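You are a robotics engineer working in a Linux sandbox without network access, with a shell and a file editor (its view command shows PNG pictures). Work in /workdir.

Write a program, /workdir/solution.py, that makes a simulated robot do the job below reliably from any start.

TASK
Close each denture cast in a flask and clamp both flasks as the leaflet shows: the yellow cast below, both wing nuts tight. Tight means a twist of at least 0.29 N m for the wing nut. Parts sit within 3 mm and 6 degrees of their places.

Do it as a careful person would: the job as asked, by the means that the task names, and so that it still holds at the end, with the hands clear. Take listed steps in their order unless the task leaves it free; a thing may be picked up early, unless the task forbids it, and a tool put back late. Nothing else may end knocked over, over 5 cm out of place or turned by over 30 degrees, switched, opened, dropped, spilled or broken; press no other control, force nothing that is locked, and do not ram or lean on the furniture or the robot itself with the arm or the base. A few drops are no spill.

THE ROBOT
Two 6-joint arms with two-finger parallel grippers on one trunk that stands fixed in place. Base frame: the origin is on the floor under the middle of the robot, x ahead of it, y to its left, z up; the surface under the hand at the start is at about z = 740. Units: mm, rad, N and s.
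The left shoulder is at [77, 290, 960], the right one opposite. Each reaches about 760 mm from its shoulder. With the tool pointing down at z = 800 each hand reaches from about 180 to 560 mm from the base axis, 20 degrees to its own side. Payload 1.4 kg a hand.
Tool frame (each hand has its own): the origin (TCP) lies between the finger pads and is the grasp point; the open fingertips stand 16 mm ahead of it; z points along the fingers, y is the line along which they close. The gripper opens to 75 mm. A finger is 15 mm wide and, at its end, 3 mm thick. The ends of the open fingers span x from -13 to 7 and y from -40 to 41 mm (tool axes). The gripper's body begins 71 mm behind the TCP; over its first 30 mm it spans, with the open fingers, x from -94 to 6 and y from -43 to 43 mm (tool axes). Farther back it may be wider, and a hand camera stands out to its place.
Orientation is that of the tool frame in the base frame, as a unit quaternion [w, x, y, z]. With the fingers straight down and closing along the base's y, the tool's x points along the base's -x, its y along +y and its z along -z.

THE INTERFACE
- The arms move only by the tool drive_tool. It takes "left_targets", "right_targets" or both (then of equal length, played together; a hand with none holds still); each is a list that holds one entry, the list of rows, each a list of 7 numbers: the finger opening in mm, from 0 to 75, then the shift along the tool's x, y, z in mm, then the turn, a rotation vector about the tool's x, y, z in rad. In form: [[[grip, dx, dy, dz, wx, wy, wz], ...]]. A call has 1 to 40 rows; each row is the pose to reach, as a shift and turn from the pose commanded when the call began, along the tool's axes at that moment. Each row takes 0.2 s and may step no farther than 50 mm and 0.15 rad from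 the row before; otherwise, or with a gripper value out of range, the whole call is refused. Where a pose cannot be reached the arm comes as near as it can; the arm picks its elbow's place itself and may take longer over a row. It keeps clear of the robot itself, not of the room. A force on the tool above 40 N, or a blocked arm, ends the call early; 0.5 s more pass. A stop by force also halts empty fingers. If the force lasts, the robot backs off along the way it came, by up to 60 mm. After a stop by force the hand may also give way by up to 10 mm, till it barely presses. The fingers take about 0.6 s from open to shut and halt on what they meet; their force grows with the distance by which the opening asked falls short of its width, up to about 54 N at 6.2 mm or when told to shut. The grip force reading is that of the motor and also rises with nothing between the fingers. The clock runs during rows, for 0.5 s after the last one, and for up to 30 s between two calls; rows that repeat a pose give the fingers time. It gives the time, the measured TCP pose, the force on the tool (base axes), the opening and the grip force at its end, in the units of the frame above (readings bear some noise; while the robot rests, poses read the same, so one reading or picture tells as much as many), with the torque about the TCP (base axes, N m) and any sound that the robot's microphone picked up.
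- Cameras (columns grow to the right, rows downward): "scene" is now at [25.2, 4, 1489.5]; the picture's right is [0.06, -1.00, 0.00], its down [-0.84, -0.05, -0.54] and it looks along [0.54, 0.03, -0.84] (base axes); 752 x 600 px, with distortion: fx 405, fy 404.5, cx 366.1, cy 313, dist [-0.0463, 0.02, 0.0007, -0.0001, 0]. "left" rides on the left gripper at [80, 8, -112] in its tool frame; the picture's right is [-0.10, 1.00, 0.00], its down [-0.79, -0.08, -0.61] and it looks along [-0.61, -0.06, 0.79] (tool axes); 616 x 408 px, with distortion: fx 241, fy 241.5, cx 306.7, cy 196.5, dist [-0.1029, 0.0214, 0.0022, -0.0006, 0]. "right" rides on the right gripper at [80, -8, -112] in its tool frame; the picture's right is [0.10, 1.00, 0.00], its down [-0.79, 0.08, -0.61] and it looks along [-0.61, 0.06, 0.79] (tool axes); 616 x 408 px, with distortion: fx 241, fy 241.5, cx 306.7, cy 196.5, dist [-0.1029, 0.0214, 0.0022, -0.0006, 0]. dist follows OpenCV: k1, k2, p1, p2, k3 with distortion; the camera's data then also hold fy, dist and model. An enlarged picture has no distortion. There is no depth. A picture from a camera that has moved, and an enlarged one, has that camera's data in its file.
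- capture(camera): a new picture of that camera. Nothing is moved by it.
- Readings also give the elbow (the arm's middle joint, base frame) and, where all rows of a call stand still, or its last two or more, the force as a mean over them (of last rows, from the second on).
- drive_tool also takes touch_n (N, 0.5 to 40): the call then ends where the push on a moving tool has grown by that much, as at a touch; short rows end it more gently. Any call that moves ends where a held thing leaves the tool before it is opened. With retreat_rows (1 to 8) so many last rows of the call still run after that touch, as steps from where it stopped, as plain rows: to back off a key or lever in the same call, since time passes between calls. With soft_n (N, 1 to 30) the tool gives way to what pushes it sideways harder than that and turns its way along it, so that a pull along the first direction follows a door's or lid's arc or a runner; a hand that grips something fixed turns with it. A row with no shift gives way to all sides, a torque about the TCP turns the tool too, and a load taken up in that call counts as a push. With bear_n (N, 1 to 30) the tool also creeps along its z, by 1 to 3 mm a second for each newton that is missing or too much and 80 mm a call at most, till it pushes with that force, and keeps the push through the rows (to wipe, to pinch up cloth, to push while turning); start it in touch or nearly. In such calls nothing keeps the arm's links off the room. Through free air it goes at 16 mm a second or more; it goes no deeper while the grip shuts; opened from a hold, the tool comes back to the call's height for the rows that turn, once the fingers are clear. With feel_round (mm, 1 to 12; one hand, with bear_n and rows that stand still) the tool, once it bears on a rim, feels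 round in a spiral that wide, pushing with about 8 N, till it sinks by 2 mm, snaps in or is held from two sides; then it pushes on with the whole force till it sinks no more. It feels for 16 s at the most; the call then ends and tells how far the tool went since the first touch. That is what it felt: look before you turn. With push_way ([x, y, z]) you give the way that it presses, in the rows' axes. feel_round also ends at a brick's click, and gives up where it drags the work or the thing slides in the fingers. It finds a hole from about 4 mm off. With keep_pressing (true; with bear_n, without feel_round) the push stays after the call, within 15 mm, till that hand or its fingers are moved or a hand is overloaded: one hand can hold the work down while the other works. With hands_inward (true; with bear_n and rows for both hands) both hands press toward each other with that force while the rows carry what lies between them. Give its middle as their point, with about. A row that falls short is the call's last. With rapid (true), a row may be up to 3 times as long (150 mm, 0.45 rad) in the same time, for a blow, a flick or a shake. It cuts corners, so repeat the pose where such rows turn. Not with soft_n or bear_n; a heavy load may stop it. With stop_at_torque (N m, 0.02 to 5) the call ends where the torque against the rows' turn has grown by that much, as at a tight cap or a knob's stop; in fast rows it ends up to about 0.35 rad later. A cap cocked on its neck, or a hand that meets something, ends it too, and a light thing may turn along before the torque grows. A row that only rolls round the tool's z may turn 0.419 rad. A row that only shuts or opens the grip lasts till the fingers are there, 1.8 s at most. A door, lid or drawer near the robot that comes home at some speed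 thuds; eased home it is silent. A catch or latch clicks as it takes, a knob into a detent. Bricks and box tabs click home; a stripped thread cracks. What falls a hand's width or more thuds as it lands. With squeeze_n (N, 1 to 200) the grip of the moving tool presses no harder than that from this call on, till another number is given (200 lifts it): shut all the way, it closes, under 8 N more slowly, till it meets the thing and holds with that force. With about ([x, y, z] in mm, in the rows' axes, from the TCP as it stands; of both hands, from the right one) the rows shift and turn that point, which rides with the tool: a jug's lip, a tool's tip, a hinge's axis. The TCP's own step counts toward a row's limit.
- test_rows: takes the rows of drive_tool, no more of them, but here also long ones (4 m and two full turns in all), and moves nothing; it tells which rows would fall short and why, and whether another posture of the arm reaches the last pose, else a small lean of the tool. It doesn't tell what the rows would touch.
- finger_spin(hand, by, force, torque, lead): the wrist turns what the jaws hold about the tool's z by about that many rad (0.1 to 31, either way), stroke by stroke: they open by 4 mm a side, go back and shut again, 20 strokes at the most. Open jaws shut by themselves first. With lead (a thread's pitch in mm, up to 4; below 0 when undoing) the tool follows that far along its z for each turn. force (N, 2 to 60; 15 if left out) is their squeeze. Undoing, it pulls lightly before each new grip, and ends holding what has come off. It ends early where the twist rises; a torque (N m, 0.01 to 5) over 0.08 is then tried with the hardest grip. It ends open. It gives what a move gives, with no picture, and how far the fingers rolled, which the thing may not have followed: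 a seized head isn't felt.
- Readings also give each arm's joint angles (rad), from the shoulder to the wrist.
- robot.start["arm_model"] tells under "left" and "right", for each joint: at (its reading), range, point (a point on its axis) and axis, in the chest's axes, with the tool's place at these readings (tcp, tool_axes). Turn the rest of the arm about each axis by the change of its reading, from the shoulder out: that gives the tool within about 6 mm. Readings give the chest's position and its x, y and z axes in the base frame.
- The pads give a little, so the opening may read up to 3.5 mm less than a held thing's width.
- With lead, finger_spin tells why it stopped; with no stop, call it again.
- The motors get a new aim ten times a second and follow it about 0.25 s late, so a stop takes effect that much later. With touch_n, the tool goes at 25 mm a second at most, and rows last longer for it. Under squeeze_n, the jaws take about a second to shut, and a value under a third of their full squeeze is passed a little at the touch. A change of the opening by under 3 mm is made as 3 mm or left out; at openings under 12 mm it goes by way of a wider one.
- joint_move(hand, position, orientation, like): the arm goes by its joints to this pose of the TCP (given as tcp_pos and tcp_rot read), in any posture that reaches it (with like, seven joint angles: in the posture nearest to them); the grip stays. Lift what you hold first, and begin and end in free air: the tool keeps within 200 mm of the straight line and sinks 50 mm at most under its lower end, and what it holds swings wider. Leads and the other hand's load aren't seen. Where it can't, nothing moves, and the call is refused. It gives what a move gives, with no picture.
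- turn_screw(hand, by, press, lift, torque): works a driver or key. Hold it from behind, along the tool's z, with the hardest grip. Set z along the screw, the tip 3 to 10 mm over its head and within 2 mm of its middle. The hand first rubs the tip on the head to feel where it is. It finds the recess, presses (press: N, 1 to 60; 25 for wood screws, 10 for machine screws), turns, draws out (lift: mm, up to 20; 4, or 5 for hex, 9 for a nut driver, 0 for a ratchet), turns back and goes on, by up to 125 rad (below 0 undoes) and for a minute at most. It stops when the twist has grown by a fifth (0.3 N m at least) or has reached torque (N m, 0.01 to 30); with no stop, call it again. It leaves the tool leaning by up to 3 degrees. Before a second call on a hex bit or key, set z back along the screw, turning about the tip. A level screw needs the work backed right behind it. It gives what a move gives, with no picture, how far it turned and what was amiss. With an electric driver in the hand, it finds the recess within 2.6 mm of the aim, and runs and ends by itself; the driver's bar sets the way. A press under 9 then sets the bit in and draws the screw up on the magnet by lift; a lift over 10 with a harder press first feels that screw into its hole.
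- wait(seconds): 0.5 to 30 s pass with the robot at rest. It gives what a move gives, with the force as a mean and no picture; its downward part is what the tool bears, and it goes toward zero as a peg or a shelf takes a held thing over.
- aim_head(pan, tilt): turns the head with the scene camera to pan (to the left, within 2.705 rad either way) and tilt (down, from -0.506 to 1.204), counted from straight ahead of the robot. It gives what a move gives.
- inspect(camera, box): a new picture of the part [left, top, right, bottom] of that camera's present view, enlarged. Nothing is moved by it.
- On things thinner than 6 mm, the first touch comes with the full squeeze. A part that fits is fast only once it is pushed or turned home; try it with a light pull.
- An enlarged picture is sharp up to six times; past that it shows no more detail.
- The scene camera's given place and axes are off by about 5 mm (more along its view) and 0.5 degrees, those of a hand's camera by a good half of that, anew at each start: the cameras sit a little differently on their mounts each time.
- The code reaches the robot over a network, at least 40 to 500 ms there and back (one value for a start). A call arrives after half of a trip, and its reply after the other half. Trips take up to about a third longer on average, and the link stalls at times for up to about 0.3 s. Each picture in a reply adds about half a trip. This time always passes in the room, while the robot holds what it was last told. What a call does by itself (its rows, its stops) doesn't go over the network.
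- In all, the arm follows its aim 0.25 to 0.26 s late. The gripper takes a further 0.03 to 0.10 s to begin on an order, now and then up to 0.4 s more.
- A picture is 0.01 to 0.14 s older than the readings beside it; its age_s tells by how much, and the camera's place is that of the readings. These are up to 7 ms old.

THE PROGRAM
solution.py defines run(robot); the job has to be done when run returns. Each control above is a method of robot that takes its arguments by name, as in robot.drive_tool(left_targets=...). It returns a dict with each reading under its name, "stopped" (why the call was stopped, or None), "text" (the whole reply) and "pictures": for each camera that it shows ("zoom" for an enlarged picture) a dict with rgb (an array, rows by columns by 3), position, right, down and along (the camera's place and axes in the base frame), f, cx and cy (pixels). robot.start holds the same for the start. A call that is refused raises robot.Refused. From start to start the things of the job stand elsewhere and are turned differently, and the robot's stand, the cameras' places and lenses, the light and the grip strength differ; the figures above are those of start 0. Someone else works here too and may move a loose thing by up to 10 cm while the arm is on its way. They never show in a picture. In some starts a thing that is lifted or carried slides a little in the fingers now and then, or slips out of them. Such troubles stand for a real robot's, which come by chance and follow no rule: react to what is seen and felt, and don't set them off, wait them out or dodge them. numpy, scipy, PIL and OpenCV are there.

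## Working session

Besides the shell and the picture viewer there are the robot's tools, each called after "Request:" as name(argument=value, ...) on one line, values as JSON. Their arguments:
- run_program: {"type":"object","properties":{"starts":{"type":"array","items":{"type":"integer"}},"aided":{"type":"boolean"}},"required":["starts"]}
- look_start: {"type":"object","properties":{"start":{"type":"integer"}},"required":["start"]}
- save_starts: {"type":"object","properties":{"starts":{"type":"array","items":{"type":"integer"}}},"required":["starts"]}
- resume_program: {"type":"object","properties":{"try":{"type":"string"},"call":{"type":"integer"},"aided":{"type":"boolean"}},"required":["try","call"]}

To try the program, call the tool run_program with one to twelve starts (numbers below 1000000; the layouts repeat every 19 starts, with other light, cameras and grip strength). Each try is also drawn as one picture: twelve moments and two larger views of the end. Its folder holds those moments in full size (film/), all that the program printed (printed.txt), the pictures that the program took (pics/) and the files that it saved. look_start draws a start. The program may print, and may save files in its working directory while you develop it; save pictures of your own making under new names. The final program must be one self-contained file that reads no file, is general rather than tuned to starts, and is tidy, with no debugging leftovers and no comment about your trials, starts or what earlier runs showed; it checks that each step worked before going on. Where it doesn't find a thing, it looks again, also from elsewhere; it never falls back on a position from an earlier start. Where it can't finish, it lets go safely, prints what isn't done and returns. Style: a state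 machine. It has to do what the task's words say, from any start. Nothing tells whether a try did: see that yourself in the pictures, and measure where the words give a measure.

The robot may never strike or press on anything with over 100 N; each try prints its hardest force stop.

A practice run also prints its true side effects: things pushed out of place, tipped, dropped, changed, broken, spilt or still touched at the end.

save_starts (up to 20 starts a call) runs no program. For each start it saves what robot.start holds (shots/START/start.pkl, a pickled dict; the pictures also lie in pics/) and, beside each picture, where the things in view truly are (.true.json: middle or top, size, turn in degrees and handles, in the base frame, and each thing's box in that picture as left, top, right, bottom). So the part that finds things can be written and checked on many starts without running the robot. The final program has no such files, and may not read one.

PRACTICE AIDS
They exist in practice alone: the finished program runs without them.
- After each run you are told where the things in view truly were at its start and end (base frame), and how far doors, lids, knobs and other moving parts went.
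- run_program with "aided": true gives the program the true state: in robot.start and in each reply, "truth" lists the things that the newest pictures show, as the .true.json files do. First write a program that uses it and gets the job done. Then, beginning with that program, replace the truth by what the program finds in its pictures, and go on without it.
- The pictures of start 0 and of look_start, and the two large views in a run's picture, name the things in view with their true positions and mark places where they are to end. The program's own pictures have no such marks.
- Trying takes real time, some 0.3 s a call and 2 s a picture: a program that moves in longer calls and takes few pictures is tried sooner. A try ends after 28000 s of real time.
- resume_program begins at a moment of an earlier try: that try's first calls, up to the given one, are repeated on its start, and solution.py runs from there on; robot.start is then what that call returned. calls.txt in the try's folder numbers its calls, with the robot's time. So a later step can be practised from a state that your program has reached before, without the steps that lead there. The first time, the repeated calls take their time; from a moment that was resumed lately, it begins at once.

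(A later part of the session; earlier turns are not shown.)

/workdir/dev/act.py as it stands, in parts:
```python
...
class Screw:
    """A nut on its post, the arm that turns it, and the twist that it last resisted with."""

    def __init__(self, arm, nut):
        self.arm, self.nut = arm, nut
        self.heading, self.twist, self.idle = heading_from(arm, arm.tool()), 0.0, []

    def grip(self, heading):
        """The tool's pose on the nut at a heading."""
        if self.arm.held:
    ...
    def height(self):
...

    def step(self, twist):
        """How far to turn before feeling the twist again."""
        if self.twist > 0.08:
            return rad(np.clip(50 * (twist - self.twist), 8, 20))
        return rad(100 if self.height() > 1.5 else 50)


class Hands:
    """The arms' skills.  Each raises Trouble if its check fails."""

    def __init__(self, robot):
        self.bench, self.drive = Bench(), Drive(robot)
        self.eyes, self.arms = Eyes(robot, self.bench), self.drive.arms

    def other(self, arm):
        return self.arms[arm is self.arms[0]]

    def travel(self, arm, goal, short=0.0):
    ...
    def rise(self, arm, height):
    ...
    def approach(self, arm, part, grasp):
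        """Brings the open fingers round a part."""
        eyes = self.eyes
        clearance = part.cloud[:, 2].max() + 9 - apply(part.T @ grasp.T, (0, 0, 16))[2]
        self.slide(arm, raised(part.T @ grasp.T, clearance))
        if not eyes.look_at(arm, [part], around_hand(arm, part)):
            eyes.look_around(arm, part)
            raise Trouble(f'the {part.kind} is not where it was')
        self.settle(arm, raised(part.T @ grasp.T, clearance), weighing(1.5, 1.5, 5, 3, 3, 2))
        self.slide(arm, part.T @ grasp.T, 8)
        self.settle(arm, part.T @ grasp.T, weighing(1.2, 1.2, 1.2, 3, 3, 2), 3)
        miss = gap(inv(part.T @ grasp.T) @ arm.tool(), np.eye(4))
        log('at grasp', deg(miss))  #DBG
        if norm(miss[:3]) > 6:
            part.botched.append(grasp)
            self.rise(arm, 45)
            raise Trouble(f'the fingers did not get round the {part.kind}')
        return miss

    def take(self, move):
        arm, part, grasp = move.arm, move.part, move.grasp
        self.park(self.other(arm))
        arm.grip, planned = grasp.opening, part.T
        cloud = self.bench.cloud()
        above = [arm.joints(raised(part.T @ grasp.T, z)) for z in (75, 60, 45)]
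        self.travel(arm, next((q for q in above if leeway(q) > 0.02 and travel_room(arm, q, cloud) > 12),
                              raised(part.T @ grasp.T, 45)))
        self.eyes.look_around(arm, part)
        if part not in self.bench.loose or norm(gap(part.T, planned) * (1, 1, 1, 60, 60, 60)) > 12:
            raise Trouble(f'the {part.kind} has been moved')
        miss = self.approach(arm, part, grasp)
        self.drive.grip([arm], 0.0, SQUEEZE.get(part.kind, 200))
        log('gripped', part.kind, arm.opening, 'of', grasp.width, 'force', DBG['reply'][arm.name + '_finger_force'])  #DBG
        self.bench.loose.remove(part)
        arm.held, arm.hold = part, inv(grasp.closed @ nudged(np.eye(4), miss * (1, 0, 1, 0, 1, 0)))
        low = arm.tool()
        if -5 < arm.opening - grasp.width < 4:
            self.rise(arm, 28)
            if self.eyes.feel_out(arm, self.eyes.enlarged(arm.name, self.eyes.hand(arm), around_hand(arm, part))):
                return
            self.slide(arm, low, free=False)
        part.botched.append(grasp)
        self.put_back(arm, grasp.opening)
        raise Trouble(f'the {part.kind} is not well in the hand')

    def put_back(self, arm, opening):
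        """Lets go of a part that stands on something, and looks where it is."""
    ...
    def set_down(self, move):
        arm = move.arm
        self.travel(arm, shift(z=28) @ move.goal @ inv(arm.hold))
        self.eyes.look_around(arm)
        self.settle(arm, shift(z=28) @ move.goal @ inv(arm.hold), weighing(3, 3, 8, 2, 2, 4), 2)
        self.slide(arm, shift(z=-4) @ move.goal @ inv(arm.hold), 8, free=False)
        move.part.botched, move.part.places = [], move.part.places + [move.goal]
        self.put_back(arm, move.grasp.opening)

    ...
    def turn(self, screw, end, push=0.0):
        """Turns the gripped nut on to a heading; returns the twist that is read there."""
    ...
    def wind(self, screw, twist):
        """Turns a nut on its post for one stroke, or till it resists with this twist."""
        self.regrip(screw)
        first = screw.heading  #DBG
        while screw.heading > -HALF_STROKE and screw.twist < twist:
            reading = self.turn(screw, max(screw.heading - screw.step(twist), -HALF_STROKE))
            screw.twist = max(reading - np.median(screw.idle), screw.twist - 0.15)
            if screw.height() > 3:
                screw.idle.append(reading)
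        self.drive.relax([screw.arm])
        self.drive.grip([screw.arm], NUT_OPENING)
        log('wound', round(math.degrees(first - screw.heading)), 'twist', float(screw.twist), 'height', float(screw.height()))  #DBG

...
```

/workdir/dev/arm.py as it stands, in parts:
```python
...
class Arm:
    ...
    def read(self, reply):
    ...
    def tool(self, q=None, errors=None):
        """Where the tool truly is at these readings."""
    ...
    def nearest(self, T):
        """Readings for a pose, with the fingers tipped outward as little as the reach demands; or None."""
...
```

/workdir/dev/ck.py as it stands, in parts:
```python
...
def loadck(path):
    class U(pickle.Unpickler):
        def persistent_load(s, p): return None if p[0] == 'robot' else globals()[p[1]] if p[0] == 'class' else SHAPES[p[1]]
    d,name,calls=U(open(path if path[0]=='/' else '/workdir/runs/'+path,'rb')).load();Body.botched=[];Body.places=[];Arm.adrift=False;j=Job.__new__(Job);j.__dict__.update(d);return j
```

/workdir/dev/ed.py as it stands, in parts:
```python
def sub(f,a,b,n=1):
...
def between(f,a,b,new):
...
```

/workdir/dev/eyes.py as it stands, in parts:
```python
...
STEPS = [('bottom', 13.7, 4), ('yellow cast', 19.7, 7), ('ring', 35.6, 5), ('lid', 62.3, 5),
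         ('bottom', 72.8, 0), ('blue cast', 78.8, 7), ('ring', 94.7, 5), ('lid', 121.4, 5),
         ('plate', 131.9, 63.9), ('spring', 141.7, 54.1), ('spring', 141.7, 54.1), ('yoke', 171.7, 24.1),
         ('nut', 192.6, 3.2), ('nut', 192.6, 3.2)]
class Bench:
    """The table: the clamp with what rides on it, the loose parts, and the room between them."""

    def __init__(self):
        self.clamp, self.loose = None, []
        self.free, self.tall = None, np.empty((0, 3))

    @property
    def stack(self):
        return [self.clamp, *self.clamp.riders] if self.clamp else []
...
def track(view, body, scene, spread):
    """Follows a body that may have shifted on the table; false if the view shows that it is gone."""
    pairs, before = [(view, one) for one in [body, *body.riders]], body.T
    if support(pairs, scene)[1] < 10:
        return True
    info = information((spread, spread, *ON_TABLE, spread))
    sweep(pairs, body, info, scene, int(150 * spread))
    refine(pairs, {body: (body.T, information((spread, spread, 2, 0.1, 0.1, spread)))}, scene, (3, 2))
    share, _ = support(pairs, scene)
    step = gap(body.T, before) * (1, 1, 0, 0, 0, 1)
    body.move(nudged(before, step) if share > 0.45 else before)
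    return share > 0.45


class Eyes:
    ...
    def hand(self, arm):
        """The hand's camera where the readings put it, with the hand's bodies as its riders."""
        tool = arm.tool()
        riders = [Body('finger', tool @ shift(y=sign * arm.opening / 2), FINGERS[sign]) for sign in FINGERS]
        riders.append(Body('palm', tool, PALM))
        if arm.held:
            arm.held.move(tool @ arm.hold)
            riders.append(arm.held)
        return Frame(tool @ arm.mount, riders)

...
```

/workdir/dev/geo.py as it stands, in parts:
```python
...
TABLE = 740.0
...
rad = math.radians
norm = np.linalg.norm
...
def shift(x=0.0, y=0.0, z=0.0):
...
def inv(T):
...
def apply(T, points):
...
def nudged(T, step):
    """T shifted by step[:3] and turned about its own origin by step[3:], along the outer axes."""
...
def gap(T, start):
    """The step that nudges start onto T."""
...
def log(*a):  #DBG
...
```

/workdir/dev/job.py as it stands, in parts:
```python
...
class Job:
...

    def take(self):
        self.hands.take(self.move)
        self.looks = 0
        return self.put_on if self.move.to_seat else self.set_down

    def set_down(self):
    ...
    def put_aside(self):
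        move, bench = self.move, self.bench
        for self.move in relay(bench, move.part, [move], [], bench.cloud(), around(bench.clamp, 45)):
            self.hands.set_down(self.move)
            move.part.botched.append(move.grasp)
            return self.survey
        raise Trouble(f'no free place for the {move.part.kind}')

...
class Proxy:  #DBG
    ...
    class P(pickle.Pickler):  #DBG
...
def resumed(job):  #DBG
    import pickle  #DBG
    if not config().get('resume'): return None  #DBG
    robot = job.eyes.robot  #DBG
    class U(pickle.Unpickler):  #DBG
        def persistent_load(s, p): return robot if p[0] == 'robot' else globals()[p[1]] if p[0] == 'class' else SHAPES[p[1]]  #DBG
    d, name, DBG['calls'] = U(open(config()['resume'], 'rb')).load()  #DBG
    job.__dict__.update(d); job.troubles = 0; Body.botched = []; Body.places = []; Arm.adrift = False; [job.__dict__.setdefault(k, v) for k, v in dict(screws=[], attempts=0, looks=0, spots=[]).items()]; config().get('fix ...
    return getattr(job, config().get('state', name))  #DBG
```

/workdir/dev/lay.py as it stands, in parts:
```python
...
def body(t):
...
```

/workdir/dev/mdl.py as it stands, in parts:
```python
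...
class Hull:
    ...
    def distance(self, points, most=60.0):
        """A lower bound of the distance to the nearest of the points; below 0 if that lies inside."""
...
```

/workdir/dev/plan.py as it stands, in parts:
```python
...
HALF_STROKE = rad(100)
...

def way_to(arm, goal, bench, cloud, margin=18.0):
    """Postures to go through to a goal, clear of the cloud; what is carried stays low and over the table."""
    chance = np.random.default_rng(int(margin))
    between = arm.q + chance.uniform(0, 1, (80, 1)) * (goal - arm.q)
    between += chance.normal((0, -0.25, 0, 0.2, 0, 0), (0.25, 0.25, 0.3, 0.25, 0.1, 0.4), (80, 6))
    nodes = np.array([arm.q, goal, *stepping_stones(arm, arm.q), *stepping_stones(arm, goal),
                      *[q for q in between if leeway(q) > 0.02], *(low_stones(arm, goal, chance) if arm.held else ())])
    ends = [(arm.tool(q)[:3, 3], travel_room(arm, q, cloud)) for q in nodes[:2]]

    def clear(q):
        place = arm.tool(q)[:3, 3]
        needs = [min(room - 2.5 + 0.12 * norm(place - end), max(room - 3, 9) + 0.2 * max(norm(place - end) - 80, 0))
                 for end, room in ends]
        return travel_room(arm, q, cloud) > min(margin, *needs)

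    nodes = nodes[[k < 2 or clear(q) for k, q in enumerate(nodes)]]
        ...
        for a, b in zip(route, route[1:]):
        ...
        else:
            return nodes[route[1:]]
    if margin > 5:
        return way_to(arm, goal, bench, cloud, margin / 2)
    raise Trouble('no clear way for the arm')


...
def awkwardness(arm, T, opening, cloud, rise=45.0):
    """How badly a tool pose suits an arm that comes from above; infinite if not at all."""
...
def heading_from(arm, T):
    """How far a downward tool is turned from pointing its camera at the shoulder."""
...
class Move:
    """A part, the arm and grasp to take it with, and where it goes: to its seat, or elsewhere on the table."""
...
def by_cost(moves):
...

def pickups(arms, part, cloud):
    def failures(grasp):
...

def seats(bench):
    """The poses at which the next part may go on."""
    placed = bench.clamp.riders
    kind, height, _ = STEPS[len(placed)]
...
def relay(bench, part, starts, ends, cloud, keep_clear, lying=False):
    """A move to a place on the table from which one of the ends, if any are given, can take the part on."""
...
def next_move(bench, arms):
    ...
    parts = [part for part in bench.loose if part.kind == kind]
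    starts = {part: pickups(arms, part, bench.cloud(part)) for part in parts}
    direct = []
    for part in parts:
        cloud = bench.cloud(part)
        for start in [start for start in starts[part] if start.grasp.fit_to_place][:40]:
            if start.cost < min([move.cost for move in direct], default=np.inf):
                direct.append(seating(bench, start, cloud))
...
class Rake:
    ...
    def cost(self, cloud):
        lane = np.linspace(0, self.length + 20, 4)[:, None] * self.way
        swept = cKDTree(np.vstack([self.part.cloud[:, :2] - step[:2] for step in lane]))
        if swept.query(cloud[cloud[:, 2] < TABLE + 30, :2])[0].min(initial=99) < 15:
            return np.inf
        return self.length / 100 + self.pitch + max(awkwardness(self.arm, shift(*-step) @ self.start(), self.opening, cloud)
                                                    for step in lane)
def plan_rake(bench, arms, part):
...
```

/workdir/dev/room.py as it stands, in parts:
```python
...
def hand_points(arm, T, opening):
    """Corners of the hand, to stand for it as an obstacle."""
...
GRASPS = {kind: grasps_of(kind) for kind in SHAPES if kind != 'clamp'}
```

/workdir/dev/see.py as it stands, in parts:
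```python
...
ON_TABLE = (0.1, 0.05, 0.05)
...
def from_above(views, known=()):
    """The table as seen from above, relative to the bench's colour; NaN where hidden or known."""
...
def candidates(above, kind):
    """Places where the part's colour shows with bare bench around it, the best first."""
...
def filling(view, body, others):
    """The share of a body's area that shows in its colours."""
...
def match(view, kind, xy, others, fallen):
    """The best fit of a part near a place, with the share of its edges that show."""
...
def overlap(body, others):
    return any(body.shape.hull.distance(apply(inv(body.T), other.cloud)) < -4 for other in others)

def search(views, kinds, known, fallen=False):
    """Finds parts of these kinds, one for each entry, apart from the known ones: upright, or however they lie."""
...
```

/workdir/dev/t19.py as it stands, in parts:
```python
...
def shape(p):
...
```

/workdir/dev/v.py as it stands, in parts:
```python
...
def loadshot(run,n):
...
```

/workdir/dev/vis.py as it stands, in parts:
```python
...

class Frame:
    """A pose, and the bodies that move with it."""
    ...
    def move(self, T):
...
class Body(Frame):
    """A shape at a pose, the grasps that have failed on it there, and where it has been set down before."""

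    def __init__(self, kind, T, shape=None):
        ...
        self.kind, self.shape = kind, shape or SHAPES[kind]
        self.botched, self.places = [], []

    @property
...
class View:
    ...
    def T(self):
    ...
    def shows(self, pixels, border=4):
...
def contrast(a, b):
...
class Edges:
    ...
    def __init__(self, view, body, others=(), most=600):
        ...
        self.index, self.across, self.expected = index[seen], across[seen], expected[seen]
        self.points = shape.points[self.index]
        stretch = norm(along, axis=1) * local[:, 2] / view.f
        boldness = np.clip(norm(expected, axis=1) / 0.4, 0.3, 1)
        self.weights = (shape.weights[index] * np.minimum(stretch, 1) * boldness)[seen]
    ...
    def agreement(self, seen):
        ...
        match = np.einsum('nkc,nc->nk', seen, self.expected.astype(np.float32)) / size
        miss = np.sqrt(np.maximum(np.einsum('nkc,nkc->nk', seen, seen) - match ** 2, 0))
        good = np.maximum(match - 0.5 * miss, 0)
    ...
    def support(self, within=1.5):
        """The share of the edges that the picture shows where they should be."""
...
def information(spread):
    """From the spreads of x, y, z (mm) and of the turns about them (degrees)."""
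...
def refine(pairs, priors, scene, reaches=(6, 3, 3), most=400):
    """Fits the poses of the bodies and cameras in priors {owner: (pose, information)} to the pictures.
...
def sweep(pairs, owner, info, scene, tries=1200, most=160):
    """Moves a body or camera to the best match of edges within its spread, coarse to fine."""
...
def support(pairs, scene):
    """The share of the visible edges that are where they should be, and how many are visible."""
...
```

View /workdir/m1.png

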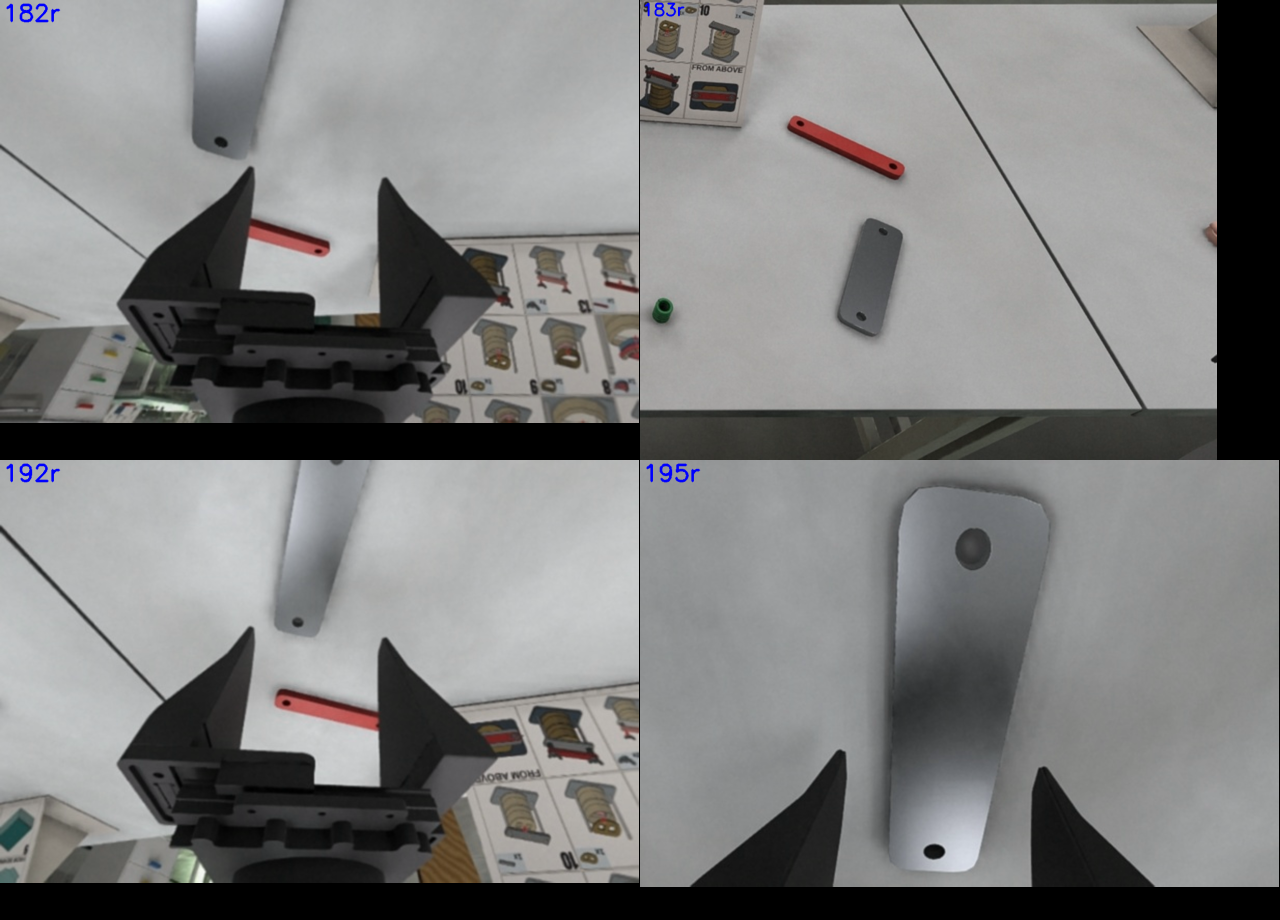

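```bash
cd /workdir/dev; mkdir -p bak5; cp geo.py mdl.py parts.py vis.py arm.py room.py see.py eyes.py plan.py act.py job.py bak5/; cat ed.py; cat > t37.py <<'E'
# plate shares in saved shots, with and without either polarity
from v import *
from eyes import track
import glob,re,vis
out=[]
for run in sorted(glob.glob('/workdir/runs/040_*')):
    r=run.split('/')[-1];kind=None;st=None
    for l in open(run+'/log.txt'):
        m=re.search(r"MOVE \('([a-z ]+)'",l)
        if m: kind=m[1]
        m=re.search(r"STATE (\w+)",l)
        if m: st=m[1]
        m=re.search(r"shot (\d+) (\w+)",l)
        if m and kind=='plate' and st=='take' and m[2] in('around','at'):
            v,B,_=loadshot(r,m[1]);P=[b for b in B if b.kind=='plate']
            if not P: continue
            p=P[0];T0=p.T;res=[]
            for e in (0,1):
                vis.EITHER=e;p.move(T0);pairs=[(v,p)]
                s0=support(pairs,B)[0]
                sweep(pairs,p,information((4,4,*ON_TABLE,4)),B,600)
                refine(pairs,{p:(p.T,information((4,4,2,.1,.1,4)))},B,(3,2))
                res+=[s0,support(pairs,B)[0],*(gap(p.T,T0)*[1,1,1,57,57,57])[[0,1,2,5]]]
            print(r,m[1],m[2],' '.join(f'{x:.2f}' for x in res[:2]),np.array(res[2:6]),'|',' '.join(f'{x:.2f}' for x in res[6:8]),np.array(res[8:]))
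E
python3 - <<'E'
from ed import *
sub('vis.py',"""        self.points = shape.points[self.index]
""","""        self.points = shape.points[self.index]
        self.either_way = ((norm(self.expected, axis=1) < 0.25) & (body.kind == 'plate') & bool(EITHER))[:, None]
""")
sub('vis.py',"""        miss = np.sqrt(np.maximum(np.einsum('nkc,nkc""","""        match = np.where(self.either_way, abs(match), match)
        miss = np.sqrt(np.maximum(np.einsum('nkc,nkc""")
sub('vis.py',"class Frame:","EITHER = 1\nclass Frame:")
E
python3 t37.py
```

```text
def sub(f,a,b,n=1):
    s=open(f).read(); assert a in s,(f,a); open(f,'w').write(s.replace(a,b) if n==0 else s.replace(a,b,n))
def between(f,a,b,new):
    s=open(f).read(); i=s.index(a); j=s.index(b,i+1) if b else len(s); open(f,'w').write(s[:i]+new+s[j:])
040_start77 6 around 0.70 0.70 [ 0.0 -0.0  0.3  0.0] | 0.84 0.84 [-0.0  0.2 -0.2 -0.0]
040_start77 7 at 0.90 0.91 [-0.0  0.1 -0.1 -0.0] | 0.92 0.94 [-0.0  0.2 -0.2 -0.0]
040_start77 160 around 0.54 0.54 [-0.0 -0.1 -0.0 -0.0] | 0.83 0.84 [ 0.2  0.0 -0.5  0.1]
040_start77 161 at 0.65 0.65 [ 0.0 -0.1  0.0 -0.1] | 0.82 0.83 [ 0.1 -0.0 -0.2 -0.1]
040_start78 6 around 0.55 0.56 [ 0.0 -0.0  0.8 -0.0] | 0.82 0.82 [-0.0  0.0  0.3 -0.0]
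040_start78 7 at 0.80 0.81 [ 0.0 -0.1  0.3 -0.0] | 0.94 0.94 [-0.0  0.0  0.1 -0.1]
040_start78 152 around 0.96 0.97 [-0.0 -0.0 -0.5  0.0] | 0.96 0.97 [-0.0 -0.0 -0.5  0.0]
040_start78 153 at 0.81 0.81 [ 0.0 -0.1 -0.2  0.1] | 0.81 0.81 [ 0.0 -0.1 -0.2  0.1]
040_start79 6 around 0.57 0.57 [ 0.0 -0.0  0.3  0.0] | 0.89 0.91 [-0.0 -0.3 -0.7 -0.1]
040_start79 7 at 0.82 0.82 [0.0 0.0 0.1 0.1] | 0.89 0.91 [ 0.2 -0.2 -0.2  0.1]
040_start79 173 around 0.60 0.60 [-0.0 -0.0 -0.3  0.0] | 0.92 0.93 [ 0.1 -0.0 -0.5 -0.1]
040_start79 174 at 0.77 0.77 [0.0 0.0 0.0 0.1] | 0.84 0.85 [ 0.0  0.0 -0.1  0.1]
040_start80 6 around 0.58 0.59 [-0.0 -0.0  0.5  0.0] | 0.82 0.82 [-0.0  0.0  0.0 -0.0]
040_start80 7 at 0.86 0.89 [ 0.1 -0.1  0.3 -0.2] | 0.92 0.92 [-0.0 -0.1  0.1 -0.2]
040_start80 246 around 0.88 0.88 [ 0.0 -0.0  0.0 -0.0] | 0.94 0.94 [ 0.1 -0.1 -0.1 -0.0]
040_start80 247 at 0.86 0.86 [-0.0  0.0  0.0  0.1] | 0.91 0.91 [ 0.1 -0.0 -0.1  0.0]
040_start81 6 around 0.74 0.74 [ 0.0 -0.1  0.2  0.0] | 0.91 0.92 [-0.1  0.3 -0.3  0.0]
040_start81 7 at 0.89 0.90 [-0.0  0.0  0.0  0.1] | 0.94 0.96 [-0.1  0.2 -0.2 -0.0]
040_start81 179 around 0.88 0.88 [ 0.0 -0.0 -0.1  0.0] | 0.97 0.98 [ 0.1 -0.0 -0.3 -0.0]
040_start81 180 at 0.71 0.72 [ 0.0  0.0 -0.0  0.1] | 0.77 0.79 [ 0.2  0.0 -0.3  0.0]
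040_start81 194 around 0.63 0.63 [ 0.1 -0.0 -0.6  0.1] | 0.70 0.71 [ 0.1 -0.1 -0.3 -0.0]
040_start81 195 at 0.44 0.45 [ 0.2  0.4 -0.7  0.2] | 0.53 0.58 [-0.6 -0.9 -0.3  1.0]
040_start81 197 around 0.68 0.68 [ 0.1 -0.1 -0.3 -0.1] | 0.81 0.81 [ 0.2 -0.1 -0.1  0.0]
040_start81 202 around 0.63 0.70 [ 1.4 -1.0 -1.2  0.1] | 0.70 0.76 [ 1.4 -1.1 -1.2 -0.0]
040_start81 203 at 0.50 0.52 [ 0.1 -0.0 -0.5 -0.1] | 0.53 0.56 [-0.2 -0.5 -0.5 -0.4]
040_start81 204 around 0.65 0.66 [-0.0 -0.0  0.5 -0.0] | 0.92 0.93 [ 0.1  0.0  0.3 -0.1]
040_start81 208 around 0.64 0.64 [0.1 0.0 0.0 0.0] | 0.91 0.92 [ 0.2 -0.0 -0.3 -0.1]
040_start81 209 at 0.60 0.62 [0.1 0.2 0.0 0.2] | 0.70 0.75 [ 0.3  0.3 -0.3  0.2]
040_start82 6 around 0.65 0.65 [-0.0 -0.0  0.3 -0.0] | 0.93 0.93 [-0.1 -0.0 -0.2 -0.1]
040_start82 7 at 0.88 0.89 [ 0.1 -0.0  0.0  0.1] | 0.92 0.94 [ 0.1 -0.1 -0.1  0.1]
040_start82 149 around 0.60 0.61 [-0.0  0.0  0.5 -0.0] | 0.86 0.87 [ 0.1 -0.1 -0.0 -0.0]
040_start82 150 at 0.64 0.65 [-0.0  0.0  0.1  0.0] | 0.84 0.85 [ 0.0 -0.0 -0.2 -0.1]
040_start83 6 around 0.61 0.62 [ 0.0 -0.0  0.7  0.0] | 0.82 0.83 [0.0 0.0 0.2 0.0]
040_start83 7 at 0.88 0.89 [ 0.1 -0.0  0.2 -0.0] | 0.93 0.95 [ 0.1  0.1  0.1 -0.0]
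040_start83 172 around 0.59 0.59 [ 0.0  0.0 -0.0  0.0] | 0.79 0.80 [ 0.2  0.3 -0.4  0.0]
040_start83 173 at 0.62 0.63 [ 0.1 -0.1 -0.2 -0.1] | 0.72 0.73 [ 0.2  0.0 -0.4 -0.0]
040_start84 11 around 0.64 0.64 [-0.0  0.0  0.3  0.0] | 0.82 0.82 [ 0.0  0.1 -0.2  0.1]
040_start84 12 at 0.76 0.77 [-0.0  0.0  0.1  0.1] | 0.90 0.91 [ 0.0  0.1 -0.1  0.1]
040_start84 188 around 0.60 0.60 [ 0.0 -0.0 -0.1 -0.0] | 0.83 0.83 [ 0.0 -0.0 -0.3 -0.1]
040_start84 189 at 0.70 0.71 [0.0 0.0 0.1 0.1] | 0.87 0.88 [ 0.1  0.0 -0.1 -0.0]
040_start85 6 around 0.46 0.46 [ 0.0 -0.0  0.2  0.0] | 0.84 0.85 [ 0.3  0.0 -0.4 -0.0]
040_start85 7 at 0.51 0.52 [-0.1 -0.0  0.3 -0.0] | 0.87 0.91 [ 0.4  0.1 -0.5  0.0]
040_start85 146 around 0.50 0.50 [-0.0 -0.0  0.2 -0.0] | 0.87 0.88 [ 0.3  0.2 -0.5  0.1]
040_start85 147 at 0.55 0.54 [ 0.1  0.1 -0.0  0.1] | 0.74 0.77 [ 0.2  0.2 -0.3  0.2]
040_start86 6 around 0.56 0.57 [ 0.0 -0.0  0.2  0.0] | 0.91 0.91 [-0.0 -0.1 -0.6 -0.1]
040_start86 7 at 0.82 0.82 [-0.0 -0.0  0.0 -0.0] | 0.89 0.91 [ 0.0 -0.2 -0.2 -0.0]
040_start86 173 around 0.94 0.94 [ 0.0 -0.0  0.0 -0.0] | 0.96 0.96 [ 0.0  0.0 -0.0 -0.0]
040_start86 174 at 0.71 0.71 [ 0.0 -0.0  0.1 -0.1] | 0.75 0.75 [ 0.0  0.0  0.0 -0.0]
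040_start87 6 around 0.57 0.59 [-0.0  0.0  0.9  0.0] | 0.84 0.85 [-0.0 -0.1  0.4 -0.2]
040_start87 7 at 0.79 0.82 [-0.0 -0.0  0.3 -0.1] | 0.86 0.92 [ 0.1 -0.4 -0.1 -0.2]
040_start87 154 around 0.47 0.48 [-0.0  0.0  0.3  0.0] | 0.88 0.89 [ 0.1 -0.0 -0.1  0.1]
040_start87 155 at 0.56 0.57 [-0.1  0.1  0.2  0.2] | 0.81 0.82 [ 0.1 -0.0 -0.1  0.2]
040_start88 6 around 0.51 0.51 [ 0.0 -0.0  0.1  0.0] | 0.81 0.85 [ 0.2 -0.2 -1.0  0.1]
040_start88 7 at 0.79 0.80 [-0.2 -0.1 -0.1 -0.1] | 0.82 0.84 [-0.2 -0.2 -0.3 -0.1]
040_start88 176 around 0.47 0.47 [-0.0 -0.0  0.3 -0.0] | 0.85 0.85 [ 0.1  0.0 -0.0  0.0]
040_start88 177 at 0.00 0.13 [ 2.1 -6.7  0.2  0.3] | 0.06 0.14 [ 2.8 -7.1 -0.0  0.3]
040_start88 214 around 0.47 0.47 [0.1 0.2 0.3 0.3] | 0.83 0.84 [0.1 0.1 0.2 0.1]
040_start88 215 at 0.53 0.53 [0.1 0.1 0.1 0.2] | 0.80 0.80 [ 0.1  0.0 -0.3  0.1]
```

```bash
cd /workdir/dev; python3 - <<'E'
from ed import *
sub('vis.py',"""        self.either_way = ((norm(self.expected, axis=1) < 0.25) & (body.kind == 'plate') & bool(EITHER))[:, None]
""","""        # The plate's top mirrors the room, so it may show lighter or darker than the bench.
        self.either_way = (norm(self.expected, axis=1)[:, None] < 0.25) & (body.kind == 'plate')
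""")
sub('vis.py',"EITHER = 1\nclass Frame:","class Frame:")
E
cat > t38.py <<'E'
# margins of track in hand views, and of match in head views
from v import *
import glob,re,collections,sys
R=collections.defaultdict(list)
for run in sorted(glob.glob('/workdir/runs/0[34][90]_*')):
    r=run.split('/')[-1];kind=None;st=None
    if r[:3] not in ('039','040'): continue
    for l in open(run+'/log.txt'):
        m=re.search(r"MOVE \('([a-z ]+)'.*array\(\[([-\d. ]+), ([-\d. ]+)\]\), ",l)
        if m: kind=m[1];xy=np.array([float(m[2]),float(m[3])])
        m=re.search(r"STATE (\w+)",l)
        if m: st=m[1];first=True
        m=re.search(r"shot (\d+) (\w+)",l)
        if m and st=='take' and m[2]=='around' and first:
            first=False
            v,B,_=loadshot(r,m[1]);P=[b for b in B if b.kind==kind and norm(b.T[:2,3]-xy)<20]
            if P: R[kind].append((support([(v,P[0])],B)[0],r,m[1]))
for k in R: print(k,len(R[k]),np.percentile([x[0] for x in R[k]],[0,5,25,50])*100,[(round(a,2),b,c) for a,b,c in sorted(R[k])[:3]])
v,B,_=loadshot('040_start81',183)
ab=from_above([v],B)
for xy in candidates(ab,'plate')[:4]:
    s,b=match(v,'plate',xy,B,False);print(xy,s,b.middle,support([(v,b)],B),filling(v,b,B))
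E
python3 t38.py
```

```text
ring 62 [59.6 69.2 81.3 88.8] [(np.float64(0.6), '039_start66', '50'), (np.float64(0.61), '040_start85', '52'), (np.float64(0.62), '040_start83', '86')]
plate 50 [69.2 71.3 82.4 86.4] [(np.float64(0.69), '039_start55', '186'), (np.float64(0.7), '040_start81', '202'), (np.float64(0.7), '040_start81', '194')]
bottom 85 [59.2 70.3 81.4 85.6] [(np.float64(0.59), '040_start79', '109'), (np.float64(0.65), '040_start83', '116'), (np.float64(0.66), '039_start55', '105')]
yellow cast 52 [69.5 72.1 74.9 81.9] [(np.float64(0.69), '040_start85', '28'), (np.float64(0.71), '039_start70', '54'), (np.float64(0.72), '039_start55', '43')]
lid 65 [74.2 79.1 81.8 84.4] [(np.float64(0.74), '039_start70', '168'), (np.float64(0.77), '040_start88', '149'), (np.float64(0.78), '039_start70', '101')]
blue cast 34 [70.0 72.6 74.6 78.4] [(np.float64(0.7), '040_start86', '114'), (np.float64(0.72), '040_start78', '100'), (np.float64(0.73), '039_start66', '100')]
spring 78 [67.4 75.8 81.1 85.1] [(np.float64(0.67), '039_start68', '169'), (np.float64(0.68), '040_start87', '172'), (np.float64(0.73), '039_start67', '185')]
yoke 31 [93.2 95.0 97.6 98.4] [(np.float64(0.93), '040_start84', '238'), (np.float64(0.95), '040_start78', '216'), (np.float64(0.95), '040_start86', '223')]
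nut 84 [49.1 63.0 72.2 87.2] [(np.float64(0.49), '040_start87', '261'), (np.float64(0.5), '039_start68', '276'), (np.float64(0.52), '039_start57', '235')]
[ 405.0 -442.5] 0.3527634691652174 [ 410.6 -447.3  744.9] (np.float64(0.8427661087580107), np.float64(161.6406831277037)) 0.1755123559961206
[ 230.0 -665.0] 0.053709098496033086 [ 222.7 -679.1  744.9] (np.float64(0.29857676907700753), np.float64(69.58144225878272)) 0.030511364729309886
[ 230.0 -217.5] 0.05219777717143949 [ 221.9 -206.8  744.9] (np.float64(0.42326738176163164), np.float64(49.290321599506996)) 0.01622071439468186
[ 725.0 -317.5] 0.1989583386005844 [ 736.1 -302.3  744.9] (np.float64(0.500905166437032), np.float64(93.21559514822538)) 0.16863473811649882
```

```bash
cd /workdir/dev; python3 - <<'E'
from ed import *
between('see.py',"    tolerance = (0.2, 0.1, 0.1) + 0.4 * hue","\n\ndef levelled",'''    miss = contrast(seen, colour)
    dark = (colour.max(1) < 140) | (miss[:, 0] < 0) & (body.kind == 'plate')
    tolerance = (0.2, 0.1, 0.1) + 0.4 * hue + np.outer(dark, (0.3, 0, 0))
    return float(np.mean(np.exp(-norm(miss / tolerance, axis=1) ** 2) * view.shows(pixels)))
''')
E
cat > t39.py <<'E'
from v import *
from eyes import STEPS
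import glob,re,collections,sys
R=collections.defaultdict(list);F=collections.defaultdict(list)
for run in sorted(glob.glob(f'/workdir/runs/{sys.argv[1]}_*')):
    r=run.split('/')[-1]
    ns=re.findall(r"shot (\d+) survey",open(run+'/log.txt').read())[:3]
    L=[loadshot(r,n) for n in ns];V=[l[0] for l in L];B=L[0][1]
    found=search(V,['clamp']+[k for k,_,_ in STEPS],[])
    ok=lambda b:any(o.kind==b.kind and norm(o.middle-b.middle)<8 for o in B)
    if len(found)!=len(B) or not all(map(ok,found)): print(r,'DIFFERS',len(found),len(B),[(b.kind,b.middle) for b in found if not ok(b)])
    for b in found: R[b.kind].append(b.share)
    for s,b in search.fits:
        if b and not overlap(b,found): F[b.kind].append(s)
for k in R: print(k,(np.sort(R[k])[:4]*100).round(),'false',(np.sort(F[k])[-3:]*100).round())
v,B,_=loadshot('040_start81',183)
ab=from_above([v],B)
for xy in candidates(ab,'plate')[:4]:
    s,b=match(v,'plate',xy,B,False);print(xy,s,b.middle,support([(v,b)],B),filling(v,b,B))
E
python3 t39.py 039 > o1.txt & python3 t39.py 040 > o2.txt; wait; cat o1.txt o2.txt
```

```text
plate [73.0 75.0 76.0 82.0] false [91.0 91.0 93.0]
yoke [81.0 86.0 87.0 89.0] false [90.0 91.0 91.0]
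lid [72.0 72.0 73.0 75.0] false [10.0 10.0 23.0]
ring [71.0 73.0 76.0 76.0] false [83.0 84.0 85.0]
clamp [72.0 74.0 75.0 76.0] false [10.0 12.0 13.0]
bottom [70.0 71.0 71.0 73.0] false [13.0 13.0 13.0]
nut [57.0 63.0 64.0 64.0] false [28.0 28.0 28.0]
spring [51.0 62.0 63.0 63.0] false [7.0 8.0 9.0]
blue cast [59.0 61.0 61.0 62.0] false [10.0 11.0 12.0]
yellow cast [61.0 61.0 61.0 63.0] false [12.0 13.0 14.0]
[ 405.0 -442.5] 0.6334166520406009 [ 410.6 -447.3  744.9] (np.float64(0.8427661087580107), np.float64(161.6406831277037)) 0.5820418609059821
[ 230.0 -665.0] 0.08840045037943002 [ 222.7 -679.1  744.9] (np.float64(0.29857676907700753), np.float64(69.58144225878272)) 0.09452224961775753
[ 230.0 -217.5] 0.1005275680255739 [ 221.9 -206.8  744.9] (np.float64(0.42326738176163164), np.float64(49.290321599506996)) 0.06324890476029534
[ 725.0 -317.5] 0.22054516874180077 [ 736.1 -302.3  744.9] (np.float64(0.500905166437032), np.float64(93.21559514822538)) 0.20731977159161996
yoke [77.0 84.0 85.0 88.0] false [91.0 91.0 91.0]
ring [70.0 74.0 74.0 77.0] false [82.0 82.0 84.0]
plate [76.0 79.0 83.0 84.0] false [92.0 92.0 92.0]
lid [69.0 71.0 72.0 72.0] false [ 9.0 10.0 10.0]
clamp [72.0 74.0 74.0 75.0] false [8.0 9.0 9.0]
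bottom [64.0 71.0 72.0 72.0] false [11.0 11.0 12.0]
spring [62.0 63.0 63.0 64.0] false [7.0 7.0 8.0]
nut [56.0 59.0 63.0 63.0] false [27.0 28.0 29.0]
yellow cast [58.0 59.0 60.0 61.0] false [13.0 13.0 14.0]
blue cast [59.0 60.0 61.0 61.0] false [11.0 11.0 12.0]
[ 405.0 -442.5] 0.6334166520406009 [ 410.6 -447.3  744.9] (np.float64(0.8427661087580107), np.float64(161.6406831277037)) 0.5820418609059821
[ 230.0 -665.0] 0.08840045037943002 [ 222.7 -679.1  744.9] (np.float64(0.29857676907700753), np.float64(69.58144225878272)) 0.09452224961775753
[ 230.0 -217.5] 0.1005275680255739 [ 221.9 -206.8  744.9] (np.float64(0.42326738176163164), np.float64(49.290321599506996)) 0.06324890476029534
[ 725.0 -317.5] 0.22054516874180077 [ 736.1 -302.3  744.9] (np.float64(0.500905166437032), np.float64(93.21559514822538)) 0.20731977159161996
```

```bash
cd /workdir/dev; grep -n "botched" *.py | grep -v "^t[0-9]\|^x[0-9]\|^ck\|^bak" | cut -c1-160; python3 - <<'E'
from ed import *
# overlap
sub('see.py',"""    return any(body.shape.hull.distance(apply(inv(body.T), other.cloud)) < -4 for other in others)""",
"""    return any(body.shape.hull.distance(apply(inv(body.T), np.vstack([other.cloud, other.middle]))) < -4 for other in others)""")
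# track
sub('eyes.py',"""    body.move(nudged(before, step) if share > 0.45 else before)
    return share > 0.45
""","""    found = share > (0.3 if norm(step * (1, 1, 0, 0, 0, body.shape.radius)) < 3 else 0.45)
    body.move(nudged(before, step) if found else before)
    return found
""")
# mishaps
sub('vis.py','''"""A shape at a pose, the grasps that have failed on it there, and where it has been set down before."""''','''"""A shape at a pose, and where it has been set down before."""''')
sub('vis.py',"        self.botched, self.places = [], []\n","        self.places = []\n")
sub('eyes.py','''    """The table: the clamp with what rides on it, the loose parts, and the room between them."""''',
'''    """The table: the clamp with what rides on it, the loose parts, the room between them, and where grasps have failed."""''')
sub('eyes.py',"        self.clamp, self.loose = None, []\n","        self.clamp, self.loose, self.botched = None, [], []\n")
between('plan.py',"def pickups(arms, part, cloud):","\n\ndef seats",'''def pickups(bench, arms, part):
    cloud, poses = bench.cloud(part), [(grasp, part.T @ grasp.T) for grasp in GRASPS[part.kind]]

    def failures(T):
        return sum(norm(gap(T, other) * (1, 1, 1, 40, 40, 40)) < 18 for other in bench.botched)

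    return by_cost(Move(grasp.cost + failures(T) + awkwardness(arm, T, grasp.opening, cloud), part, arm, grasp)
                   for arm in arms for grasp, T in poses)
''')
sub('plan.py',"starts = {part: pickups(arms, part, bench.cloud(part)) for part in parts}","starts = {part: pickups(bench, arms, part) for part in parts}")
sub('plan.py',"""        cloud = bench.cloud(part)
        starts = pickups(arms, part, cloud)
        for move in relay(bench, part, starts, [], cloud, keep_clear) if starts else []:""","""        starts = pickups(bench, arms, part)
        for move in relay(bench, part, starts, [], bench.cloud(part), keep_clear) if starts else []:""")
sub('act.py',"""            part.botched.append(grasp)
            self.rise(arm, 45)
""","""            self.rise(arm, 45)
""")
sub('act.py',"""        part.botched.append(grasp)
        self.put_back(arm, grasp.opening)""","""        self.put_back(arm, grasp.opening)""")
sub('act.py',"        move.part.botched, move.part.places = [], move.part.places + [move.goal]\n","        move.part.places.append(move.goal)\n")
sub('job.py',"""    def take(self):
        self.hands.take(self.move)
        self.looks = 0
""","""    def take(self):
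        self.bench.botched.append(self.move.part.T @ self.move.grasp.T)
        self.hands.take(self.move)
        self.bench.botched, self.looks = [], 0
""")
sub('job.py',"            move.part.botched.append(move.grasp)\n","            bench.botched.append(move.part.T @ move.grasp.T)\n")
sub('job.py',"Body.botched = []; Body.places = []; ","job.bench.__dict__.setdefault('botched', []); Screw.most = 0; ")
sub('ck.py',"j.__dict__.update(d);","j.__dict__.update(d);j.bench.__dict__.setdefault('botched',[]);")
# way_to
sub('plan.py',"def way_to(arm, goal, bench, cloud, margin=18.0):","def way_to(arm, goal, bench, cloud, margin=18.0, low=True):")
sub('plan.py','''    """Postures to go through to a goal, clear of the cloud; what is carried stays low and over the table."""
    chance = np.random.default_rng(int(margin))
''','''    """Postures to go through to a goal, clear of the cloud; what is carried stays low and over the table if it can."""
    chance, low = np.random.default_rng(int(margin)), low and arm.held
''')
sub('plan.py',"if arm.held else ())])\n    ends","if low else ())])\n    ends")
sub('plan.py',"    if arm.held:\n        feet =","    if low:\n        feet =")
sub('plan.py',"""    if margin > 5:
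        return way_to(arm, goal, bench, cloud, margin / 2)""","""    if low or margin > 5:
        return way_to(arm, goal, bench, cloud, margin if low else margin / 2, False)""")
# rake
between('plan.py',"        swept = cKDTree(np.vstack([self.part.cloud","        return self.length / 100",'''        others = cKDTree(cloud[cloud[:, 2] < TABLE + 30, :2])
        rooms = [others.query(self.part.cloud[:, :2] - step[:2])[0].min() for step in lane]
        if min(rooms) < min(rooms[0], 15):
            return np.inf
''')
# screw
sub('act.py','''    """A nut on its post, the arm that turns it, and the twist that it last resisted with."""''','''    """A nut on its post, the arm that turns it, and the last and the greatest twist that it resisted with."""''')
sub('act.py',"        self.heading, self.twist, self.idle = heading_from(arm, arm.tool()), 0.0, []\n","        self.heading, self.twist, self.most, self.idle = heading_from(arm, arm.tool()), 0.0, 0.0, []\n")
between('act.py',"    def step(self, twist):","\n\nclass Hands",'''    def feel(self, reading):
        """Takes in a reading of the twist; while the nut runs free, that is the wrist's friction."""
        self.twist = max(reading - np.median(self.idle), self.twist - 0.15)
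        if self.height() > 3:
            self.idle.append(reading)
        elif self.height() < 1.5:
            self.most = max(self.most, self.twist)

    def step(self, twist):
        """How far to turn before feeling the twist again."""
        if max(self.twist, self.most) > 0.08:
            return rad(np.clip(50 * (twist - max(self.twist, self.most)), 8, 20))
        return rad(100 if self.height() > 1.5 else 50)
''')
sub('act.py',"""            reading = self.turn(screw, max(screw.heading - screw.step(twist), -HALF_STROKE))
            screw.twist = max(reading - np.median(screw.idle), screw.twist - 0.15)
            if screw.height() > 3:
                screw.idle.append(reading)
""","""            screw.feel(self.turn(screw, max(screw.heading - screw.step(twist), -HALF_STROKE)))
""")
E
grep -n "botched" act.py job.py plan.py eyes.py vis.py | cut -c1-150
cat > t35.py <<'E'
from ck import *
import time
j=loadck('040_start80/ck56_set_down.pkl')
m=j.move;arm=m.arm;b=j.bench
goal=arm.nearest(shift(z=28)@m.goal@inv(arm.hold))
other=j.hands.other(arm)
cloud=np.vstack([b.cloud(),hand_points(other,other.tool(),other.opening)])
t=time.time();w=way_to(arm,goal,b,cloud,18);print(time.time()-t,[arm.tool(q)[:3,3].round() for q in w])
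j=loadck('040_start84/ck484_choose.pkl')
b=j.bench;part=[p for p in b.loose if p.kind=='yoke'][0]
r=plan_rake(b,j.arms,part);print(r and (r.way,r.pitch,r.length))
E
python3 t35.py
```

```text
act.py:129:            part.botched.append(grasp)
act.py:156:        part.botched.append(grasp)
act.py:174:        move.part.botched, move.part.places = [], move.part.places + [move.goal]
job.py:170:            move.part.botched.append(move.grasp)
job.py:247:    job.__dict__.update(d); job.troubles = 0; Body.botched = []; Body.places = []; Arm.adrift = False; [job.__dict__.setdefault(k, v) for k, v in dic
plan.py:135:        return sum(norm(gap(grasp.T, other.T) * (1, 1, 1, 40, 40, 40)) < 18 for other in part.botched)
vis.py:26:        self.botched, self.places = [], []
job.py:103:        self.bench.botched.append(self.move.part.T @ self.move.grasp.T)
job.py:105:        self.bench.botched, self.looks = [], 0
job.py:171:            bench.botched.append(move.part.T @ move.grasp.T)
job.py:248:    job.__dict__.update(d); job.troubles = 0; job.bench.__dict__.setdefault('botched', []); Screw.most = 0; Arm.adrift = False; [job.__dict
plan.py:137:        return sum(norm(gap(T, other) * (1, 1, 1, 40, 40, 40)) < 18 for other in bench.botched)
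eyes.py:15:        self.clamp, self.loose, self.botched = None, [], []
6.588777542114258 [array([ 482.0, -135.0, 1010.0]), array([ 450.0, -290.0,  795.0])]
(array([ 1.0, -0.3, -0.0]), np.float64(0.7853981633974483), np.float64(128.4485185534943))
```

```bash
cd /workdir/dev; ./build.sh final; cp ../solution.py /tmp/final.py; wc /tmp/final.py; awk 'length>130' /tmp/final.py | wc -l; awk 'length>120' /tmp/final.py | wc -l; python3 -m pyflakes /tmp/final.py 2>&1 | head; python3 - <<'E'
import ast,re,collections
s=open('/tmp/final.py').read();t=ast.parse(s)
words=collections.Counter(re.findall(r'[A-Za-z_]\w*',s))
for n in ast.walk(t):
    if isinstance(n,(ast.FunctionDef,ast.ClassDef)) and words[n.name]<2: print('unused def',n.name)
    if isinstance(n,ast.Name) and isinstance(n.ctx,ast.Store) and words[n.id]<2: print('unused',n.id,n.lineno)
    if isinstance(n,ast.Attribute) and isinstance(n.ctx,ast.Store) and words[n.attr]<2: print('unused attr',n.attr,n.lineno)
for f in ast.walk(t):
    if isinstance(f,ast.FunctionDef):
        st={n.id for n in ast.walk(f) if isinstance(n,ast.Name) and isinstance(n.ctx,ast.Store)}|{a.arg for a in f.args.args}
        ld={n.id for n in ast.walk(f) if isinstance(n,ast.Name) and isinstance(n.ctx,ast.Load)}
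        if st-ld-{'_','self'}: print(f.name,st-ld-{'_','self'})
E
grep -n "DBG\|log(\|shot(\|truth" /tmp/final.py; awk 'length>125 {print FILENAME":"FNR": "length}' /tmp/final.py | head -60 | tr '\n' ' '
```

```text
  2569  14829 120782 /tmp/final.py
4
29
python3.13: No module named pyflakes
unused MIRROR 104
unused POST_TOP 249
unused def __len__
fit_part {'seen'}
fit {'seen'}
/tmp/final.py:320: 130 /tmp/final.py:1104: 129 /tmp/final.py:1111: 129 /tmp/final.py:1260: 126 /tmp/final.py:1431: 126 /tmp/final.py:1594: 130 /tmp/final.py:1646: 126 /tmp/final.py:1654: 128 /tmp/final.py:1694: 128 /tmp/final.py:1731: 137 /tmp/final.py:1754: 133 /tmp/final.py:1812: 135 /tmp/final.py:1822: 130 /tmp/final.py:1920: 131 /tmp/final.py:2455: 126 
```

```bash
cd /workdir/dev; for f in geo mdl parts vis arm room see eyes plan act job; do awk -v f=$f 'length>120 && !/#DBG/ {print f":"FNR":"$0}' $f.py; done
```

```text
parts:78:    teeth = [(0.16, 4.5, 2.4), (0.41, 3.5, 2.4), (0.64, 3.9, 3.2), (0.84, 4.1, 4), (1.03, 4.1, 4), (1.22, 4.9, 5), (1.42, 4.9, 5)]
parts:90:    sections = [(-62, -90, 4, 24, 16), (-48, -66, 4, 24, 14), (-38, -46.3, 4.1, 18.8, 10.6), (-14.1, -28.8, 7.6, 6.3, 5),
vis:225:        return miss, {owner: np.hstack([pull, np.cross(world - owner.T[:3, 3], pull)]) * (-1 if owner is view.camera else 1)
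room:43:    corners = np.vstack([hull.corners for hull in hulls] + [block(-90, 6, -opening / 2 - 24, opening / 2 + 24, -71, -62)])
room:103:                yield (*spot, z), math.atan2(inward[1], inward[0]), wall, 8, 0.4 * (length < 30) + abs(offset) / 50, True
room:133:                yield Grasp(np.array(spot, float), heading, pitch, width, play, cost, fit and (kind != 'nut' or not pitch))
room:141:            yield Grasp(np.array([0.0, 0, z]), heading + askew, pitch, 20, 10 + 15 * abs(turn), 1.5 + 2 * abs(turn), False, turn)
room:148:               and (abs(grasp.pitch) > rad(60) or hand_room(1, shift(z=TABLE) @ grasp.T, grasp.opening, cloud + TABLE * UP) > 3)]
see:144:        return share * seen / (seen + 3) * math.sqrt(filling(view, body, others)) * (body.cloud[:, 2].min() > TABLE - 9), body
see:161:    return any(body.shape.hull.distance(apply(inv(body.T), np.vstack([other.cloud, other.middle]))) < -4 for other in others)
eyes:12:    """The table: the clamp with what rides on it, the loose parts, the room between them, and where grasps have failed."""
eyes:88:        views = [self.enlarged('scene', camera, block(260, 800, y - 260, y + 260, TABLE, TABLE)) for y in (-500, -90, 320)]
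eyes:93:            if not any(track(view, bench.clamp, bench.bodies, spread) for spread in (5, 15, 40)) and not bench.clamp.riders:
eyes:103:        return [xy for kind in dict.fromkeys(bench.missing()) for xy in candidates(from_above(views, bench.bodies), kind)[:2]]
eyes:163:        """Takes a hand's bearings from all it sees, follows a part that is not where it was, and looks for lost ones."""
plan:49:    return (height / 70 + near_edge + 1.0 * (below > 0) + 12 * (below > height + 5)).reshape(len(starts), len(starts), -1).mean(2)
plan:101:    if abs(T[2, 1]) > 0.8 or (FINGER_TIP.corners * (1, 0, 1) @ T[2, :3]).min() + T[2, 3] - abs(T[2, 1]) * opening / 2 < TABLE:
plan:109:        room = min(room, finger_room(T, opening, near) + 5, hand_room(arm.side, T, opening, near), link_room(arm.side, q, near))
plan:149:        return [post @ pose(rot_z(yaw)) for post in posts for yaw in np.arange(0, 2 * math.pi, rad(15 if kind == 'nut' else 45))
plan:160:    goals = [goal for goal in seats(bench) if kind != 'nut' or rad(70) < heading_from(arm, goal @ grasp.T) < HALF_STROKE]
plan:186:        return norm(spots - part.T[:2, 3], axis=1) + 3 * np.maximum(handy - 60, 0) + 4 * np.maximum(95.0 - bench.free[cell_of(spots)], 0)
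plan:209:    return thinned((thinned(body.cloud * (1, 1, 0), 12)[:, None] + margin * level(np.c_[np.cos(a), np.sin(a)], 0)).reshape(-1, 3), 8)
plan:267:    return pose(rot_z(math.atan2(out[1], out[0]) - arm.side * splay) @ rot_y(-POST_GRIP_PITCH) @ DOWN, post) @ shift(z=POST_GRIP_DEPTH)
plan:277:        self.poses = [nudged(start, share * step) for share in np.linspace(0, 1, 3 + int(norm(step[:3]) / 25 + 4 * abs(step[5])))]
plan:349:        return self.length / 100 + self.pitch + max(awkwardness(self.arm, shift(*-step) @ self.start(), self.opening, cloud)
act:8:SHAKES = np.array([(3, 0, 0, 0, -0.02, 0), (-3, 0, 0, 0, 0.02, 0), (0, 3, 0, 0.02, 0, 0.01), (0, -3, 0, -0.02, 0, -0.01), [0] * 6])
act:324:        return reached(screw.arm, [screw.grip(start + share * (end - start)) for share in eased(abs(end - start), stride)])
act:468:                low, high = (apply(arm.tool(), (0, 0, -POST_GRIP_DEPTH)) for arm in sorted(self.arms, key=drag.posts.get))
job:83:        """Forgets the parts of a kind that can't be taken, and has them looked for anew, from close by if they were known."""
```

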